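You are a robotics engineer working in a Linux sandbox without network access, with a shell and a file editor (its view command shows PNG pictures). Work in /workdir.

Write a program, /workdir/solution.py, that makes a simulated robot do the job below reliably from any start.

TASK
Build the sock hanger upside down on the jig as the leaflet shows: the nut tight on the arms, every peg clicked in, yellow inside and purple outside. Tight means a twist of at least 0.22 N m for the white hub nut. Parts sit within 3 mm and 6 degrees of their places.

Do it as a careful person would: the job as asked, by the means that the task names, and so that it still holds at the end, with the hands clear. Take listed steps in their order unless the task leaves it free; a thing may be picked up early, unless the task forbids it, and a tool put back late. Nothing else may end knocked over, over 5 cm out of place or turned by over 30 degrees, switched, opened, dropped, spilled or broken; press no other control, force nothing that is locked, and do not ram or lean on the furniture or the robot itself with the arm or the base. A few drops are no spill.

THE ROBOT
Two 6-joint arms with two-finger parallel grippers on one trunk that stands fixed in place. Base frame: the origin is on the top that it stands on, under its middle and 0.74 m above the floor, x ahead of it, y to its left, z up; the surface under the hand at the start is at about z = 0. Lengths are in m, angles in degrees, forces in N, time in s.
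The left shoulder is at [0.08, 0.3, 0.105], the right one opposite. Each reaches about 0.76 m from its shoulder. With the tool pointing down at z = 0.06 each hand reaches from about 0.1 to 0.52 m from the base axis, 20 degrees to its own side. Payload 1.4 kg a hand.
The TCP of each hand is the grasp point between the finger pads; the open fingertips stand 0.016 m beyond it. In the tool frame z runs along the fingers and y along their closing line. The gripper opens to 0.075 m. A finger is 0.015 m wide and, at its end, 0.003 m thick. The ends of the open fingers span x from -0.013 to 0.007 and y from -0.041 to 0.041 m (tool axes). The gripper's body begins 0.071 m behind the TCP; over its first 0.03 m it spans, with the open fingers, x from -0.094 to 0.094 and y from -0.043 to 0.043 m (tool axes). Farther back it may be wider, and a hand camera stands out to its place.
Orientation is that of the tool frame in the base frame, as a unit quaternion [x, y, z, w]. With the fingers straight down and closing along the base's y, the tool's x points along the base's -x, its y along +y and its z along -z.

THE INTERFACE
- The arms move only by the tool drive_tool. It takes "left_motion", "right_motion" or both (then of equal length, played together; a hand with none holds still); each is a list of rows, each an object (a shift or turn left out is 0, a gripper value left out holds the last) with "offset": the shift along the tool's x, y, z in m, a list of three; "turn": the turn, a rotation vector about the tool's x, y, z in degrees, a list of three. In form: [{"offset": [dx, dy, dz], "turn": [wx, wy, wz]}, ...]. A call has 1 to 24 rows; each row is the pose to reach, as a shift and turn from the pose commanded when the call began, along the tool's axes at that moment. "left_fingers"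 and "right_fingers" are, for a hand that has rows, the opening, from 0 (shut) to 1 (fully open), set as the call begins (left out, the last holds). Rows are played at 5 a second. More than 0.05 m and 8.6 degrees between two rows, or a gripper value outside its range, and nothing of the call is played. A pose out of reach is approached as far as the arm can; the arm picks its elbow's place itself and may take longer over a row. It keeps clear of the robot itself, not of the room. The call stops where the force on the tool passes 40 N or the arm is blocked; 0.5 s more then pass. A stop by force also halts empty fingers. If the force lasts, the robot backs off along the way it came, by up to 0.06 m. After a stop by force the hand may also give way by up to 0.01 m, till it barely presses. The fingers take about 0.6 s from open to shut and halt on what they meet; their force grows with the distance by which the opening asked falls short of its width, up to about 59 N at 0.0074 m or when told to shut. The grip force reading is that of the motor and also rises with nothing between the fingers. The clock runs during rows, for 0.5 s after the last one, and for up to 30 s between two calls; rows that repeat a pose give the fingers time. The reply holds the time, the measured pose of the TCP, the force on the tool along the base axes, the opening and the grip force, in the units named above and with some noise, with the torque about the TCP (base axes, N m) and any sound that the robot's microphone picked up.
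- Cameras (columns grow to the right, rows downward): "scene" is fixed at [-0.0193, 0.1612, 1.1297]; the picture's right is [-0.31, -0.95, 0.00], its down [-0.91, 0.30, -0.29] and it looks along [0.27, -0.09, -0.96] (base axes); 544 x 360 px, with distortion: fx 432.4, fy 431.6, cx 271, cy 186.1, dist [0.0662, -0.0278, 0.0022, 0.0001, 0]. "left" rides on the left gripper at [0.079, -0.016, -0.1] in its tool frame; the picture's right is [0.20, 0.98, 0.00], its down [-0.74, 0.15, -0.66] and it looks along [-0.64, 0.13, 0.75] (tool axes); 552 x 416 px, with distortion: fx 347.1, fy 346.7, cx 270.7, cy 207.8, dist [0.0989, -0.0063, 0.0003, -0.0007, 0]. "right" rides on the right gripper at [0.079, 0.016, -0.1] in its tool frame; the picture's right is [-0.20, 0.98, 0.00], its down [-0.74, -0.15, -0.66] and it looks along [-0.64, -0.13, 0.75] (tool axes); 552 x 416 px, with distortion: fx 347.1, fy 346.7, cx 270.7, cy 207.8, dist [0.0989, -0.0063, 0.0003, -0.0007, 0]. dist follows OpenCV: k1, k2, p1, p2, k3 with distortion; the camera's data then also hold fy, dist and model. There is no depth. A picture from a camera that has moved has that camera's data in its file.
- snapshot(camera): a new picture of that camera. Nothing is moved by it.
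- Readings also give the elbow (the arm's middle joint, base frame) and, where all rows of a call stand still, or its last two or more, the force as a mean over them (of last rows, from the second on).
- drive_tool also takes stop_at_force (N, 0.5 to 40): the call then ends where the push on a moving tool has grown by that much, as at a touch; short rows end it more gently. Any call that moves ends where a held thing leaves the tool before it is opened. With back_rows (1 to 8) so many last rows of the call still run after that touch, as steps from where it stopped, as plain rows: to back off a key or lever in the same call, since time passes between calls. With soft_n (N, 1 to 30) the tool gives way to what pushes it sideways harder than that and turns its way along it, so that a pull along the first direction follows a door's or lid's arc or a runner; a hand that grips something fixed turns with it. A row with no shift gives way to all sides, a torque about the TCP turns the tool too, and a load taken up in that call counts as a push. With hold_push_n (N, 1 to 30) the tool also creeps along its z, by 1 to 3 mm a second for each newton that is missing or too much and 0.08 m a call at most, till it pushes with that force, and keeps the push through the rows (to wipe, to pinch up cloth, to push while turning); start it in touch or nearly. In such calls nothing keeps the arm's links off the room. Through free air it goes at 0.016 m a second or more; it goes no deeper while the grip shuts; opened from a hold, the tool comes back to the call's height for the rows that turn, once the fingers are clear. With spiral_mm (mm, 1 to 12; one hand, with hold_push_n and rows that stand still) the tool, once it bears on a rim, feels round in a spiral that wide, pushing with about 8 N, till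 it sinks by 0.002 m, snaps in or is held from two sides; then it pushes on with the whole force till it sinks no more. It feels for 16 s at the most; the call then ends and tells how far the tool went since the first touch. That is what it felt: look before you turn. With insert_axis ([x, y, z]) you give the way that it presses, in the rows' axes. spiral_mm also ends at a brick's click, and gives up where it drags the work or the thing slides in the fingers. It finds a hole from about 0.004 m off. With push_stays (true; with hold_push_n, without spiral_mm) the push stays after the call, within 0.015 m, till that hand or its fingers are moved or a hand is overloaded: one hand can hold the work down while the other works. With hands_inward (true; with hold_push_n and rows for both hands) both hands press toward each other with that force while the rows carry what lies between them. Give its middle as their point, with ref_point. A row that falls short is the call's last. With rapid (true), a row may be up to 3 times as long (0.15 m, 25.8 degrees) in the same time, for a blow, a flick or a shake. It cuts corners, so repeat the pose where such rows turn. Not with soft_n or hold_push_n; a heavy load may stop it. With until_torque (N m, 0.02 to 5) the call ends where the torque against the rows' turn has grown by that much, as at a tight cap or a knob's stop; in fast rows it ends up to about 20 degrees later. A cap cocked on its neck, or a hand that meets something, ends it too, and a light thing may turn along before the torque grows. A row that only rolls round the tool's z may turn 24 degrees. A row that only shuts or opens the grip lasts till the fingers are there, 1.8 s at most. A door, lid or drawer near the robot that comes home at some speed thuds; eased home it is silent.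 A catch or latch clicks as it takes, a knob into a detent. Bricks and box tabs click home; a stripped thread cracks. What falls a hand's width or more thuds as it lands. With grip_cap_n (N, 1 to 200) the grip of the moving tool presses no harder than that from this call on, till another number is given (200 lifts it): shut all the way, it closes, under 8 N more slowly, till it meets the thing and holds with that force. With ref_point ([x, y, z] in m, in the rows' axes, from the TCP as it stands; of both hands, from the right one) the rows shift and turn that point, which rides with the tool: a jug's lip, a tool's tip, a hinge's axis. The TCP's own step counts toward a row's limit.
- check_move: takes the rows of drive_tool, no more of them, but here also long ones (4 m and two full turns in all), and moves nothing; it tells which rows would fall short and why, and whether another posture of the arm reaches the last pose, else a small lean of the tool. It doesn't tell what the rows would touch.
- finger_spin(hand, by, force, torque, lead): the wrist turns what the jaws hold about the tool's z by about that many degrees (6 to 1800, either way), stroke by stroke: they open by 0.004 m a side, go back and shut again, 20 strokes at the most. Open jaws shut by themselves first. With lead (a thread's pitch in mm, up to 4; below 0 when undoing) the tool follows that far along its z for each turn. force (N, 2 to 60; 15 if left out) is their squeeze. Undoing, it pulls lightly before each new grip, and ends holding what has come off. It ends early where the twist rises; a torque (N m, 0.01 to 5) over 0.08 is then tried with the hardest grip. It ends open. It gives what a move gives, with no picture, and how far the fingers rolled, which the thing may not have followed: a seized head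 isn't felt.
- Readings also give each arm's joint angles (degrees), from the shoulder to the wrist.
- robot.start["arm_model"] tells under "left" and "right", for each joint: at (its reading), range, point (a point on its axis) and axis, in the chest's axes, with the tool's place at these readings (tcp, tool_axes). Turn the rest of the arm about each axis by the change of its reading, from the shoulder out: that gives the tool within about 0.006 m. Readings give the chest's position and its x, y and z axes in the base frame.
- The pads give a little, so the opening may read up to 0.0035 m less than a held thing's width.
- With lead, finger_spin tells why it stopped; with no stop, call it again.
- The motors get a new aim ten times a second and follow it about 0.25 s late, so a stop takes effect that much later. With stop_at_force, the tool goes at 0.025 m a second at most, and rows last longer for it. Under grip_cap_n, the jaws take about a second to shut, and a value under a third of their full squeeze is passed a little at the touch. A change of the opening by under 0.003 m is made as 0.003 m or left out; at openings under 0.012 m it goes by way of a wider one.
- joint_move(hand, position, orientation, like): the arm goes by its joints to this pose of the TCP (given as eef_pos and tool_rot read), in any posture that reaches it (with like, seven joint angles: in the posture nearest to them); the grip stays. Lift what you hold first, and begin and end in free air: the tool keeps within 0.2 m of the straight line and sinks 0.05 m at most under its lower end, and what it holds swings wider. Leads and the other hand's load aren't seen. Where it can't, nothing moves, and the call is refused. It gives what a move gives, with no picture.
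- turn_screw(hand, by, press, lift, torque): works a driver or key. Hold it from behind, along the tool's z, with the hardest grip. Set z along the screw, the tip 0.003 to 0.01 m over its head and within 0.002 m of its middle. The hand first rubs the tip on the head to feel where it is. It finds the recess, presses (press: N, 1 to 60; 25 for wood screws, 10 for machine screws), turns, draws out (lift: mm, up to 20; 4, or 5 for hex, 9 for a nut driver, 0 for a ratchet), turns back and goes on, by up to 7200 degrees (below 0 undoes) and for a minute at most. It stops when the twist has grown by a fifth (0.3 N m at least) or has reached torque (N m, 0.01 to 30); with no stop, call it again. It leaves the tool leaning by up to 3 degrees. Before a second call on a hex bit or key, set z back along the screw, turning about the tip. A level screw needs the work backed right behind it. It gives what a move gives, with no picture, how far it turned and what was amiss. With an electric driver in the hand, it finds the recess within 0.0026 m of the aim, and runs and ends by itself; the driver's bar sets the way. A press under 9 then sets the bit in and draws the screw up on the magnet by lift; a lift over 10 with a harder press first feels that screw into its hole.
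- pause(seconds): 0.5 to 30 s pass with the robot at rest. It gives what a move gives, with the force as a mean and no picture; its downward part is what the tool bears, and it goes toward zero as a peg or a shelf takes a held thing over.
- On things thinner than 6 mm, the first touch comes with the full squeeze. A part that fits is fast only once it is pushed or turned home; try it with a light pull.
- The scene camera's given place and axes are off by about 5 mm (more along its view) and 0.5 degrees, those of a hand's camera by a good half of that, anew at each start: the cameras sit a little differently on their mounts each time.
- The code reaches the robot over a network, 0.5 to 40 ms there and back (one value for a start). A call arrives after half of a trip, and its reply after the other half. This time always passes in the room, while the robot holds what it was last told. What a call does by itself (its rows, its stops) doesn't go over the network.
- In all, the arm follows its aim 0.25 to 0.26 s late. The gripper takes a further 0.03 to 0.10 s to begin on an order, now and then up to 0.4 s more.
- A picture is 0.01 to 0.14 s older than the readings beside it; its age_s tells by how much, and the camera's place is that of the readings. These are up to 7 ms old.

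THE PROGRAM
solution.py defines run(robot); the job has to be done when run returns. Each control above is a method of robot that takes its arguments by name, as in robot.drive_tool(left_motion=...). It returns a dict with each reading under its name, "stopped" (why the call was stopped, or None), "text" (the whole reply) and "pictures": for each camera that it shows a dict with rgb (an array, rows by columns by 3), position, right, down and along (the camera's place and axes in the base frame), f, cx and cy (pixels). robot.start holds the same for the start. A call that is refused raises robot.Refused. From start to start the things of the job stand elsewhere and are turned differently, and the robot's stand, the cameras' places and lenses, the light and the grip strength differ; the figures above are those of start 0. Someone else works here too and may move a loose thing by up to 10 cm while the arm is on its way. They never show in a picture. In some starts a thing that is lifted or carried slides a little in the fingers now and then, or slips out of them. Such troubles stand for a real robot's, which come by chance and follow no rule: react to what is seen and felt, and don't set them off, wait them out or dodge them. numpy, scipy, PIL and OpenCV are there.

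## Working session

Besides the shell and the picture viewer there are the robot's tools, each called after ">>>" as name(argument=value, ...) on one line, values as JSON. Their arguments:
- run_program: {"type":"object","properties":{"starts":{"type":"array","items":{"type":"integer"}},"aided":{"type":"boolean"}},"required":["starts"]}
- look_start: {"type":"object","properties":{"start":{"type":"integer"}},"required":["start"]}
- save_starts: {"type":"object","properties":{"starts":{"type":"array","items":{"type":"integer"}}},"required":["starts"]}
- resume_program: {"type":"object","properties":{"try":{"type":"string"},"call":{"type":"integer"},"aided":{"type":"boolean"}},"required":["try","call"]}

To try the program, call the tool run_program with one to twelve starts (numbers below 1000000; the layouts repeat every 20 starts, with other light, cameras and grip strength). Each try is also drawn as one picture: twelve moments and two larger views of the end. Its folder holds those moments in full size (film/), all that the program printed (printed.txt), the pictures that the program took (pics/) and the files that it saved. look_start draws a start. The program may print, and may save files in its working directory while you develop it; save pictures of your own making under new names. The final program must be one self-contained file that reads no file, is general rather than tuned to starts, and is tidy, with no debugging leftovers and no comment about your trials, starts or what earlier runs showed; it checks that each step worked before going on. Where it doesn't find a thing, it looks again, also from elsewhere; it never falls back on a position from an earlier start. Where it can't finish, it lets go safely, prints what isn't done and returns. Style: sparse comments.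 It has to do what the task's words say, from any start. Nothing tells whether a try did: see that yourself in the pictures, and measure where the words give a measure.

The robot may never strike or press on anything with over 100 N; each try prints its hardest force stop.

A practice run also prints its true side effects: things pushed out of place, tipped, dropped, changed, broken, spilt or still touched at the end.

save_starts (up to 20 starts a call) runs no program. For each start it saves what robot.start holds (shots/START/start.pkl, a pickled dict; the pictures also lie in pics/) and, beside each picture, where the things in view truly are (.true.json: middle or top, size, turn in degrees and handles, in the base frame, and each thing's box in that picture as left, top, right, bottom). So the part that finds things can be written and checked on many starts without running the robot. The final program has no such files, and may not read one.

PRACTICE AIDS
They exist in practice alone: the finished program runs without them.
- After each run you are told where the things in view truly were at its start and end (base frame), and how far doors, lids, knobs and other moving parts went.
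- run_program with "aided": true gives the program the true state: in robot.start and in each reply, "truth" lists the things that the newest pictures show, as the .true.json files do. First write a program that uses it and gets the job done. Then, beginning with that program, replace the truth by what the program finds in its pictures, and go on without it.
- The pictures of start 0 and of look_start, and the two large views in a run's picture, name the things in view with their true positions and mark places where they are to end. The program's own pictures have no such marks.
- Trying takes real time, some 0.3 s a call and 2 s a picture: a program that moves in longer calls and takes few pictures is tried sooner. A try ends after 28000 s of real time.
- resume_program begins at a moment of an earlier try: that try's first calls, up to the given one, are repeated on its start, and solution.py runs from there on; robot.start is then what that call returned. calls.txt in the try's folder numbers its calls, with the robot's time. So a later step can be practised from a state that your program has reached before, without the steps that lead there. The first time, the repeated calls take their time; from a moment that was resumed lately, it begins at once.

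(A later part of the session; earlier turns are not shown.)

View /workdir/v/a.png

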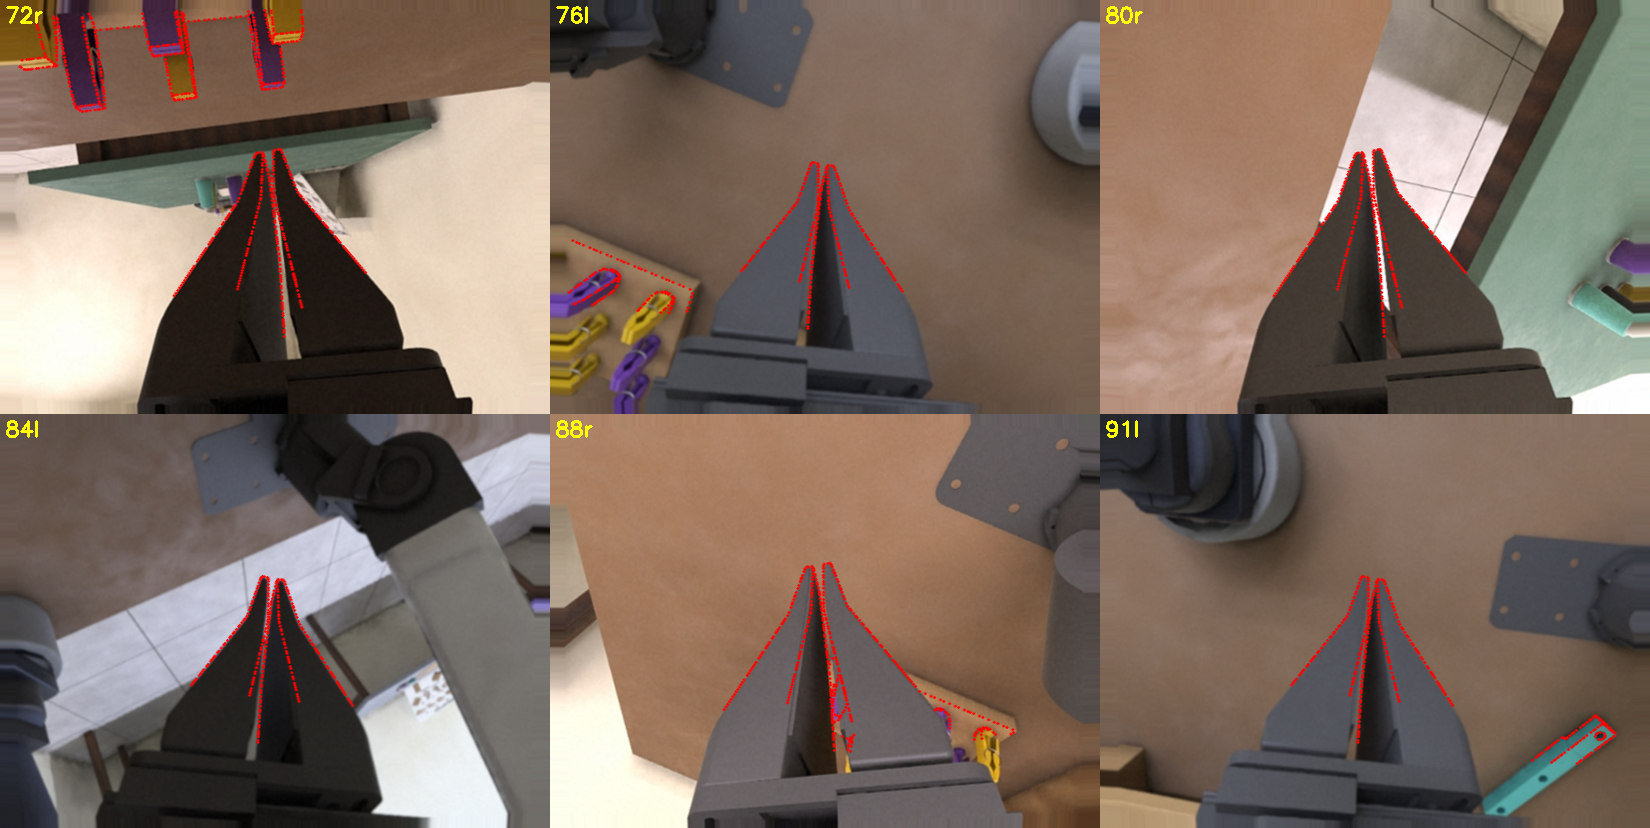

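```bash
cd /workdir && wc -l src/*.py dev/*.py && cat dev/mk.sh && cat dev/rec.py
```

```text
   179 src/kin.py
    99 src/look.py
    91 src/models.py
   264 src/motion.py
   183 src/plan.py
   132 src/shape.py
   164 src/vision.py
   589 src/world.py
     9 dev/c1.py
    13 dev/c10.py
    14 dev/c11.py
    13 dev/c12.py
     7 dev/c13.py
    26 dev/c2.py
    18 dev/c3.py
    16 dev/c4.py
    44 dev/c5.py
    12 dev/c6.py
    21 dev/c7.py
    23 dev/c8.py
    39 dev/c9.py
     9 dev/common.py
     9 dev/ed.py
    16 dev/g1.py
   162 dev/geo.py
    14 dev/h1.py
    42 dev/h2.py
    14 dev/k1.py
    13 dev/k2.py
   146 dev/kin_old.py
    16 dev/mos.py
    55 dev/off.py
    49 dev/rec.py
   117 dev/shape_old.py
    12 dev/sv.py
    22 dev/t1.py
    13 dev/t2.py
    23 dev/t3.py
    38 dev/t4.py
    57 dev/x1.py
    27 dev/x2.py
    27 dev/x3.py
    19 dev/x4.py
    17 dev/x5.py
    11 dev/x6.py
    45 dev/xlib.py
  2929 total
#!/bin/bash
# mk.sh [extra files]: dev build
cd /workdir; cat src/{kin,shape,models,vision,world,motion,plan,look}.py "$@" dev/rec.py > solution.py; python3 -B -c "import solution"


# ---- DEV recorder
import pickle, time, sys, traceback, zlib
np.set_printoptions(precision=2, suppress=True, linewidth=200)
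LOG = []; TXT = []; DEV = {}
def say(*a):
    TXT.append(f"[{len(LOG)-1}] " + ' '.join(str(x) if not isinstance(x, float) else f'{x:.4g}' for x in a))
def note(kind, *a):
    if kind == 'fit':
        v, t, fit, share, doubt, x = a
        DEV.setdefault('fits', []).append(f"{str(t)[:3]}{'*' if t is getattr(v.hand,'load',0) else ''} {fit.score*100:.0f} s{share*100:.0f} r{doubt:.0f} x{x:.0f}")
    elif kind == 'play':
        h, trouble = a; r = h.reply; s = h.side
        LOG[-1]['cmd'] = h.command; LOG[-1]['q'] = h.posture.joints
        extra = {k: v for k, v in r.items() if not k.startswith(('left_', 'right_', 'chest')) and 'joints allow' not in k and k not in ('clock', 'text', 'pictures', 'stopped', 'truth')}
        say('  ', s[0], r['clock'], 'tcp', h.pose[:3, 3] * 1e3, 'lag', (forward(s, h.command)[:3, 3] - r[s + '_eef_pos']) * 1e3, 'F', r.get(s + '_mean force', r[s + '_ft_force']), 'M', r[s + '_moment'], 'w', r[s + '_gripper_width'], r[s + '_grip_force'], trouble or '', extra or '')
    elif kind == 'look':
        v = a[0]; w = v.hand.world; b = inv(v.camera)
        LOG[-1]['state'] = dict(cam=v.camera, tool=v.hand.pose, opening=v.posture.opening, things={k: t.pose for k, t in enumerate(w.things) if t.known})
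        f = DEV.pop('fits', []); pg = [x for x in f if x[:4] in ('yel ', 'pur ')]; ok = [x for x in pg if int(x.split()[1]) > 60 and int(x.split('x')[-1]) < 20]
        say('  look', '|'.join(x for x in f if x not in ok)[-420:], f'+{len(ok)}pegs')
    elif kind == 'found':
        say('  found', a[1], a[1].centre)
    else:
        say(kind, *a)
class Rec:
    def __init__(s, robot):
        s.robot = robot; s.start = robot.start; s.Refused = robot.Refused
        LOG.append(dict(call='start', r=s.pack(robot.start)))
    def pack(s, r):
        r = dict(r); r['pictures'] = {k: dict(p, rgb=cv2.imencode('.png', p['rgb'])[1]) for k, p in (r.get('pictures') or {}).items()}
        return r
    def __getattr__(s, name):
        def f(**kw):
            try: r = getattr(s.robot, name)(**kw)
            except s.Refused as e:
                LOG.append(dict(call=name, kw=kw, refused=str(e))); say('REFUSED', e); raise
            LOG.append(dict(call=name, kw=kw, r=s.pack(r)))
            if len(LOG) % 20 == 0: open('trace.txt', 'w').write('\n'.join(TXT) + '\n')
            return r
        return f
_run = run
def run(robot):
    t0 = time.process_time()
    try: _run(Rec(robot))
    except BaseException: traceback.print_exc(file=sys.stdout)
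    print('cpu', round(time.process_time() - t0))
    pickle.dump(LOG, open('log.pkl', 'wb')); open('trace.txt', 'w').write('\n'.join(TXT) + '\n')
```

```bash
cd /workdir && cat src/kin.py src/shape.py src/models.py
```

```text
import contextlib
import functools
import itertools
import math
from collections import namedtuple

import cv2
import numpy as np
from scipy.optimize import linear_sum_assignment
from scipy.sparse.csgraph import dijkstra
from scipy.spatial.transform import Rotation

UP = np.array([0.0, 0.0, 1.0])
SIDE = {"left": 1.0, "right": -1.0}


# ---------------------------------------------------------------- geometry

def unit(v):
    v = np.asarray(v, float)
    return v / (np.linalg.norm(v) + 1e-12)


def wrap(deg, period=360.0):
    return (deg + period / 2) % period - period / 2


def rotation(vec):
    return cv2.Rodrigues(np.asarray(vec, float))[0]


def rotvec(R):
    return Rotation.from_matrix(R).as_rotvec()


def about(axis, deg):
    return rotation(unit(axis) * math.radians(deg))


def pose(R=None, p=(0, 0, 0)):
    T = np.eye(4)
    if R is not None:
        T[:3, :3] = R
    T[:3, 3] = p
    return T


def flat(x, y, z, yaw):
    return pose(about(UP, yaw), (x, y, z))


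def inv(T):
    return pose(T[:3, :3].T, -T[:3, :3].T @ T[:3, 3])


def apply(T, pts):
    return np.asarray(pts, float) @ T[:3, :3].T + T[:3, 3]


def shifted(T, d):
    return pose(T[:3, :3], T[:3, 3] + d)


def nudged(T, twist):
    return T @ pose(rotation(twist[3:]), twist[:3])


def spun(T, axis, deg, centre):
    return pose(about(axis, deg), centre) @ shifted(T, -np.asarray(centre))


def adjoint(T):
    A = np.zeros((6, 6))
    A[:3, :3] = A[3:, 3:] = T[:3, :3]
    A[:3, 3:] = np.cross(T[:3, 3], T[:3, :3].T).T
    return A


def heading(v):
    return math.degrees(math.atan2(v[1], v[0]))


def direction(deg):
    return np.array([math.cos(math.radians(deg)), math.sin(math.radians(deg)), 0.0])


def angle(a, b):
    return math.degrees(math.acos(np.clip(unit(a) @ unit(b), -1, 1)))


def gap(A, B):
    """Distance (m) and angle (degrees) between two poses."""
    cos = (np.trace(A[:3, :3].T @ B[:3, :3]) - 1) / 2
    return np.linalg.norm(A[:3, 3] - B[:3, 3]), math.degrees(math.acos(np.clip(cos, -1, 1)))


def between(A, B, s):
    turn = rotvec(A[:3, :3].T @ B[:3, :3])
    return pose(A[:3, :3] @ rotation(turn * s), A[:3, 3] * (1 - s) + B[:3, 3] * s)


def frame(z, x_hint, p):
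    z = unit(z)
    y = unit(np.cross(z, x_hint))
    return pose(np.column_stack([np.cross(y, z), y, z]), p)


def downward(p, yaw, lean=0.0):
    """Tool pose with the camera facing along yaw and the fingers leaning that way."""
    R = about(UP, yaw) @ about((0, 1, 0), 180.0 - lean)
    return pose(R, p)


# -------------------------------------------------------------- kinematics

JOINT_LOW = np.array([-148.0, -88.0, 2.0, -88.0, 2.0, -118.0])
JOINT_HIGH = np.array([173.0, 118.0, 175.0, 88.0, 178.0, 118.0])
JOINT_ZERO = np.array([0.0, 0.0, 90.0, 90.0, 90.0, 0.0])
JOINT_POINTS = np.array([[0.06, 0.3, 0.064], [0.08, 0.3, 0.105], [0.08, 0.3, 0.369],
                         [0.325, 0.3, 0.429], [0.325, 0.3, 0.355], [0.325, 0.3, 0.355]])
JOINT_AXES = np.array([[0, 0, -1], [0, 1, 0], [0, 1, 0], [0, 1, 0], [1, 0, 0], [0, 0, 1]], float)
TCP_AT_ZERO = np.array([0.281, 0.3, 0.1887])
WRIST_IN_TOOL = np.array([-0.044, 0.0, -0.1663])


def chain(side, q):
    """Tool pose, and a point on and the direction of every joint axis."""
    s = SIDE[side]
    R, t = np.eye(3), np.zeros(3)
    points, axes = np.empty((6, 3)), np.empty((6, 3))
    for k, turn in enumerate(np.radians(q - JOINT_ZERO)):
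        point, axis = JOINT_POINTS[k] * (1, s, 1), JOINT_AXES[k] * (s, 1, s)
        points[k], axes[k] = R @ point + t, R @ axis
        R = R @ rotation(axis * turn)
        t = points[k] - R @ point
    return pose(R * (-1, 1, -1), R @ (TCP_AT_ZERO * (1, s, 1)) + t), points, axes


def forward(side, q):
    return chain(side, q)[0]


def inverse(side, T, bias=0.0):
    """Elbow-up joint angles for tool poses, and the degrees left to the nearest limit."""
    s = SIDE[side]
    wrist = T[..., :3, :3] @ WRIST_IN_TOOL + T[..., :3, 3] - (0.06, 0.3 * s, 0.105)
    azimuth = np.arctan2(wrist[..., 1], wrist[..., 0])
    cos, sin = np.cos(azimuth)[..., None], np.sin(azimuth)[..., None]
    R = T[..., :3, :3] * (-1, 1, -1)
    ahead, aside = cos * R[..., 0, :] + sin * R[..., 1, :], cos * R[..., 1, :] - sin * R[..., 0, :]
    pitch = np.arctan2(ahead[..., 2], R[..., 2, 2])
    sway = np.arcsin(np.clip(-aside[..., 2], -1, 1))
    roll = np.arctan2(aside[..., 0], aside[..., 1])
    r = np.hypot(wrist[..., 0], wrist[..., 1]) - 0.02 + 0.074 * np.sin(pitch)
    h = wrist[..., 2] + 0.074 * np.cos(pitch)
    upper, fore, crook = 0.264, math.hypot(0.245, 0.06), math.atan2(0.06, 0.245)
    stretch = (r * r + h * h - upper ** 2 - fore ** 2) / (2 * upper * fore)
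    bend = np.arccos(np.clip(stretch, -1, 1))
    shoulder = np.arctan2(r, h) - np.arctan2(fore * np.sin(bend), upper + fore * np.cos(bend))
    elbow = bend + crook
    nod = (pitch - shoulder - elbow) % (2 * math.pi) - math.pi
    q = np.degrees(np.stack([-s * azimuth, shoulder, elbow, nod, s * sway, s * roll], -1))
    q += np.subtract((0, 0, 0, 0, 90, 0), bias)
    room = np.minimum(q - JOINT_LOW, JOINT_HIGH - q).min(-1)
    return q, np.minimum(room, 500 * (1 - stretch))


def twists(points, axes):
    """Base-frame twists, as columns, of turns by one degree about the given axes."""
    return np.vstack([np.cross(points, axes).T, np.transpose(axes)]) * math.radians(1)


def gravity_torques(side, q):
    tool, points, axes = chain(side, q)
    centres = np.array([(points[1] + points[2]) / 2, (points[2] + points[3]) / 2, points[4],
                        apply(tool, (-0.035, 0, -0.1))])
    borne = (np.arange(6)[:, None] <= (1, 2, 3, 5)) * np.array([1.3, 1.0, 0.6, 0.8]) * 9.8
    levers = borne @ centres - borne.sum(1, keepdims=True) * points
    return (np.cross(levers, -UP) * axes).sum(1)


# ------------------------------------------------------------------ shapes
# Solids are convex lofts through rings of corners; their sizes are in mm.

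def ring(x, y, z, r, n=16):
    a = np.arange(n) * 2 * math.pi / n
    return np.column_stack([x + r * np.cos(a), y + r * np.sin(a), np.full(n, float(z))])


def oblong(x0, x1, y0, y1, z):
    return np.array([[x0, y0, z], [x1, y0, z], [x1, y1, z], [x0, y1, z]], float)


def box(x0, x1, y0, y1, z0, z1):
    return np.array([oblong(x0, x1, y0, y1, z0), oblong(x0, x1, y0, y1, z1)])


def slab(length, width, z0, z1):
    return box(-length / 2, length / 2, -width / 2, width / 2, z0, z1)


def lathe(profile, x=0.0, y=0.0, n=16):
    return np.array([ring(x, y, z, r, n) for r, z in profile])


def extruded(outline_xz, width):
    return np.array([[(x, y, z) for x, z in outline_xz] for y in (-width / 2, width / 2)], float)


def mirrored(half, width):
    return extruded(half + [(-x, z) for x, z in half[::-1]], width)


def rod(a, b, r):
    axis = np.subtract(b, a)
    return apply(frame(axis, (0.01, 1, 0.02), a), lathe([(r, 0), (r, np.linalg.norm(axis))], n=10))


class Shape:
    """Convex solids and hole rims, with points sampled along their edges."""

    def __init__(self, solids, rims=(), step=0.8):
        self.solids = [np.asarray(s, float) / 1000 for s in solids]
        self.corners = np.concatenate([s.reshape(-1, 3) for s in self.solids])
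        self.splits = np.cumsum([s.size // 3 for s in self.solids])[:-1]
        self.low, self.high = self.corners.min(0), self.corners.max(0)
        self.centre = (self.low + self.high) / 2
        self.radius = np.linalg.norm(self.corners - self.centre, axis=1).max()
        planes, self.first, edges = [], [], []
        for solid in self.solids:
            self.first.append(len(planes))
            self._add_solid(solid, planes, edges)
        for loop, normal in rims:
            loop, normal = np.asarray(loop) / 1000, np.array(normal, float)
            for a, b in zip(loop, np.roll(loop, -1, 0)):
                land = unit((a + b) / 2 - loop.mean(0))
                edges.append((a, b, normal, land, -normal, land, True))
        self.planes = np.array(planes)
        self._sample(edges, step / 1000)

    @staticmethod
    def _add_solid(solid, planes, edges):
        rings, n = solid.shape[:2]
        pts = solid.reshape(-1, 3)
        faces = [list(range(n)), list(range((rings - 1) * n, rings * n))]
        faces += [[r * n + i, r * n + (i + 1) % n, (r + 1) * n + (i + 1) % n, (r + 1) * n + i]
                  for r in range(rings - 1) for i in range(n)]
        sides = {}
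        for face in faces:
            middle = pts[face].mean(0)
            spokes = pts[face] - middle
            normal = unit(np.cross(spokes, np.roll(spokes, -1, 0)).sum(0) * 1e6)
            normal *= np.sign(normal @ (middle - pts.mean(0)))
            planes.append([*normal, -normal @ middle])
            for i, j in zip(face, face[1:] + face[:1]):
                land = unit(np.cross(normal, pts[j] - pts[i]))
                land *= np.sign(land @ (middle - pts[i]))
                sides.setdefault((min(i, j), max(i, j)), []).extend([normal, land])
        edges += [(pts[i], pts[j], *both, False) for (i, j), both in sides.items()]

    def _sample(self, edges, step):
        a, b, n1, land1, n2, land2, rim = (np.array(column) for column in zip(*edges))
        length = np.linalg.norm(b - a, axis=1)
        count = np.maximum(1, np.round(length / step)).astype(int)
        e = np.repeat(np.arange(len(a)), count)
        t = np.concatenate([(np.arange(c) + 0.5) / c for c in count])[:, None]
        pts = a[e] * (1 - t) + b[e] * t
        keep = np.ones(len(e), bool)
        for normal, land in ((n1, land1), (n2, land2)):
            keep &= self.distance(pts - 1e-4 * land[e] - 3e-5 * normal[e]) > 0
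        keep |= rim[e]
        e = e[keep]
        self.ends, self.edge, self.along = (a, b), e, t[keep]  # DEV
        self.points, self.rim = pts[keep], rim[e]
        self.tangents = ((b - a) / count[:, None])[e]
        self.normals, self.lands = (n1[e], n2[e]), (land1[e], land2[e])
        self.sharp = ((n1 * n2).sum(1) < 0.5)[e] & ~self.rim
        self.rank = (np.arange(len(e)) * 0.618034) % 1
        self.probes = np.concatenate([self.corners, self.points[::5]])

    def distance(self, pts):
        d = pts @ self.planes[:, :3].T + self.planes[:, 3]
        return np.maximum.reduceat(d, self.first, axis=1).min(1)

    def clearance(self, pts, cap):
        near = ((pts > self.low - cap) & (pts < self.high + cap)).all(1)
        return min(cap, self.distance(pts[near]).min()) if near.any() else cap

    def blocks(self, eye, pts):
        """Whether a solid lies between the eye and each point."""
        rays = pts - eye + 1e-12
        low, high = (self.low - eye) / rays, (self.high - eye) / rays
        hit = np.minimum(low, high).max(1).clip(0) < np.maximum(low, high).min(1).clip(None, 1)
        if hit.any():
            start = (self.planes[:, :3] @ eye + self.planes[:, 3] + 4e-5).astype(np.float32)
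            rate = (rays[hit] @ self.planes[:, :3].T + 1e-12).astype(np.float32)
            t = -start / rate
            enter = np.maximum.reduceat(np.where(rate < 0, t, 0), self.first, axis=1)
            leave = np.minimum.reduceat(np.where(rate > 0, t, 9), self.first, axis=1)
            end = 1 - 0.0006 / np.linalg.norm(rays[hit], axis=1, keepdims=True)
            hit[hit] = (np.maximum(enter, 0) < np.minimum(leave, end)).any(1)
        return hit

    def outline(self, eye):
        """Edge samples that face the eye, which are silhouette, and the way onto their face."""
        look = eye - self.points
        front1, front2 = ((look * n).sum(1) > 0 for n in self.normals)
        contour = np.where(self.rim, front1, front1 != front2)
        index = np.flatnonzero(contour | (self.sharp & front1 & front2))
        land = np.where(front1[index, None], self.lands[0][index], self.lands[1][index])
        return index, contour[index], land


# ------------------------------------------------------------------ models

JIG_TOP, TRAY_TOP, BLOCK_TOP = 70.0, 16.0, 64.0
PIN_RADIUS, ARM_HEIGHT, STEM = 24.0, 15.0, 9.5
PEG_HOLES = {"yellow": 56.0, "purple": 102.0}
TRAY_HOLES = [(x, y, TRAY_TOP) for x in (-75, -25, 25, 75) for y in (-48, 0, 48)]
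LEAFLET_FACE = pose(np.column_stack([(0, -1, 0), (0.5, 0, 0.866), (-0.866, 0, 0.5)]), (0, 0, 2))
LEAFLET_SHEET, LEAFLET_SQUARE = (-210, 210, 0, 297), (107, 197, 22, 106)

PEG_SOLIDS = [lathe([(6.4, 0), (6.4, 2)]),
              mirrored([(6.9, 2), (8.6, 11), (6.3, 42), (3.6, 52)], 11.8),
              lathe([(2.0, -9.5), (3.0, -7.5), (3.0, 0)], n=12)]
FINGER_RINGS = np.array([oblong(-6, 6.2, 0, 2.8, 15.9), oblong(-26.2, 6.5, 0, 7.4, -11),
                         oblong(-75.6, 6.3, 6, 24, -50.5), oblong(-95, 6, 7, 28, -62)])
FINGER_SOLIDS = [FINGER_RINGS[k:k + 2] for k in range(3)]


def hub_solids():
    solids = [lathe([(42, 0), (42, 4)], n=48), lathe([(7.7, 4), (7.7, 38.5), (5.8, 40.7)]),
              slab(46, 11.8, -9.4, 0)]
    wedge = np.array([[(28.1, -7.2, z), (38.8, -13.4, z), (38.8, 13.4, z), (28.1, 7.2, z)]
                      for z in (4, 11.1)])
    pin = lathe([(2.8, 4), (2.8, 12), (1.8, 13)], PIN_RADIUS, n=12)
    for k in range(6):
        solids += [wedge @ about(UP, 60 * k + 30).T, pin @ about(UP, 60 * k).T]
    bends = np.radians(np.arange(0, 271, 30))
    hook = [(0, 0, -9)] + [(16 * math.sin(a), 0, 16 * math.cos(a) - 39) for a in bends]
    return solids + [rod(a, b, 2.7) for a, b in zip(hook, hook[1:])]


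class Kind:
    """A sort of thing: its shape, the coloured marks it is found by and the ways it rests."""

    def __init__(self, name, shape, error, score, marks=None, rests=((0, 0),), period=360,
                 twins=(), play=(0, 0, 0, 0, 0, 0), fitted_above=-1.0, odd_rests=()):
        self.score = score
        self.name, self.shape, self.marks, self.period = name, shape, marks or shape, period
        self.twins, self.play, self.fitted_above = twins, spread(*play), fitted_above
        self.steady = [self.resting(*rest) for rest in rests]
        self.rests = self.steady + [self.resting(*rest) for rest in odd_rests]
        turn = math.degrees(error / 1000 / shape.radius)
        A = adjoint(pose(None, shape.centre))
        self.noise = A @ spread(error, error, error, turn, turn, turn) @ A.T

    def resting(self, tilt, roll):
        R = about((1, 0, 0), tilt) @ about(UP, roll)
        x, y, _ = R @ self.shape.centre
        return pose(R, (-x, -y, -(self.shape.corners @ R[2]).min() if tilt else 0.0))


def spread(x, y, z, tilt_x, tilt_y, yaw):
    """Covariance of a pose from deviations in mm and degrees."""
    return np.diag(np.r_[np.array([x, y, z]) / 1000, np.radians([tilt_x, tilt_y, yaw])] ** 2)


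def slotted(name, solids, length, width, top, error):
    slot = slab(length, width, top - 0.1, top)
    return Kind(name, Shape(solids, [(slot[1], UP)], 1.2), error, 0.78, Shape([slot]),
                period=180, fitted_above=0.05)


JIG = slotted("jig", [slab(290, 270, 58, JIG_TOP), box(100, 120, -125, 125, 0, 58),
                      box(-120, -100, -125, 125, 0, 58)], 47.2, 13.1, JIG_TOP, 0.3)
BLOCK = slotted("block", [slab(90, 60, 0, BLOCK_TOP)], 52, 16, BLOCK_TOP, 0.5)
TRAY = Kind("tray", Shape([slab(190, 132, 0, TRAY_TOP)], step=1.2), 0.5, 0.8,
            Shape([PEG_SOLIDS[1] + hole for hole in TRAY_HOLES], step=5), period=180,
            fitted_above=0.0155)
LEAFLET = Kind("leaflet", Shape([apply(LEAFLET_FACE, box(*LEAFLET_SHEET, -2, 0)),
                                 box(4, 150, -210, 210, 0, 1)],
                                [(apply(LEAFLET_FACE, oblong(*LEAFLET_SQUARE, 0)),
                                  LEAFLET_FACE[:3, 2])], 1.5), 3.0, 0.55, fitted_above=0.0015)
HUB = Kind("hub", Shape(hub_solids()), 0.15, 0.55, play=(0.7, 0.7, 0.7, 2.5, 2.5, 10),
           rests=[(55, 0), (55, 180)] + [(139.5, roll) for roll in range(0, 360, 60)],
           odd_rests=[(0, 0)] + [(139.5, roll) for roll in range(30, 360, 60)],
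           twins=[flat(0, 0, 0, yaw) for yaw in range(60, 360, 60)])
ARM = Kind("arm", Shape([box(-8.5, 22, -7, 7, 4, ARM_HEIGHT), box(22, 114, -7, 7, 0, ARM_HEIGHT)],
                        [(ring(x, 0, ARM_HEIGHT, 3.4), UP) for x in (0, *PEG_HOLES.values())]
                        + [(ring(x, 0, 0 if x else 4, 3.4), -UP) for x in (0, *PEG_HOLES.values())]),
           0.1, 0.68, rests=[(0, 0), (90, 0), (-90, 0), (180, 0)],
           twins=[spun(spun(np.eye(4), (1, 0, 0), roll, (0, 0, 0.0075)), UP, yaw, (0.05275, 0, 0))
                  for roll in (0, 90, 180, 270) for yaw in (0, 180)][1:])
NUT = Kind("nut", Shape([lathe([(27, 0), (27, 3.7)], n=40), lathe([(17.2, 3.7), (17.2, 22)], n=32)],
                        [(ring(0, 0, 22, 8.3, 24), UP), (ring(0, 0, 0, 8.3, 24), -UP)]),
           0.15, 0.58, rests=[(0, 0), (118, 0), (180, 0)])
PEG = Kind("peg", Shape(PEG_SOLIDS), 0.25, 0.6, rests=[(90, 0), (94, 90)],
           play=(0.3, 0.3, 0, 1, 1, 3))
FINGERS = [Kind("finger", Shape([solid * (1, s, 1) for solid in FINGER_SOLIDS]), 0.3, 0.5,
                fitted_above=-0.045) for s in (1, -1)]
RAIL = Kind("rail", Shape([box(-95, 7, -60, 60, -85, -59)], step=5), 1.0, 1.0)
```

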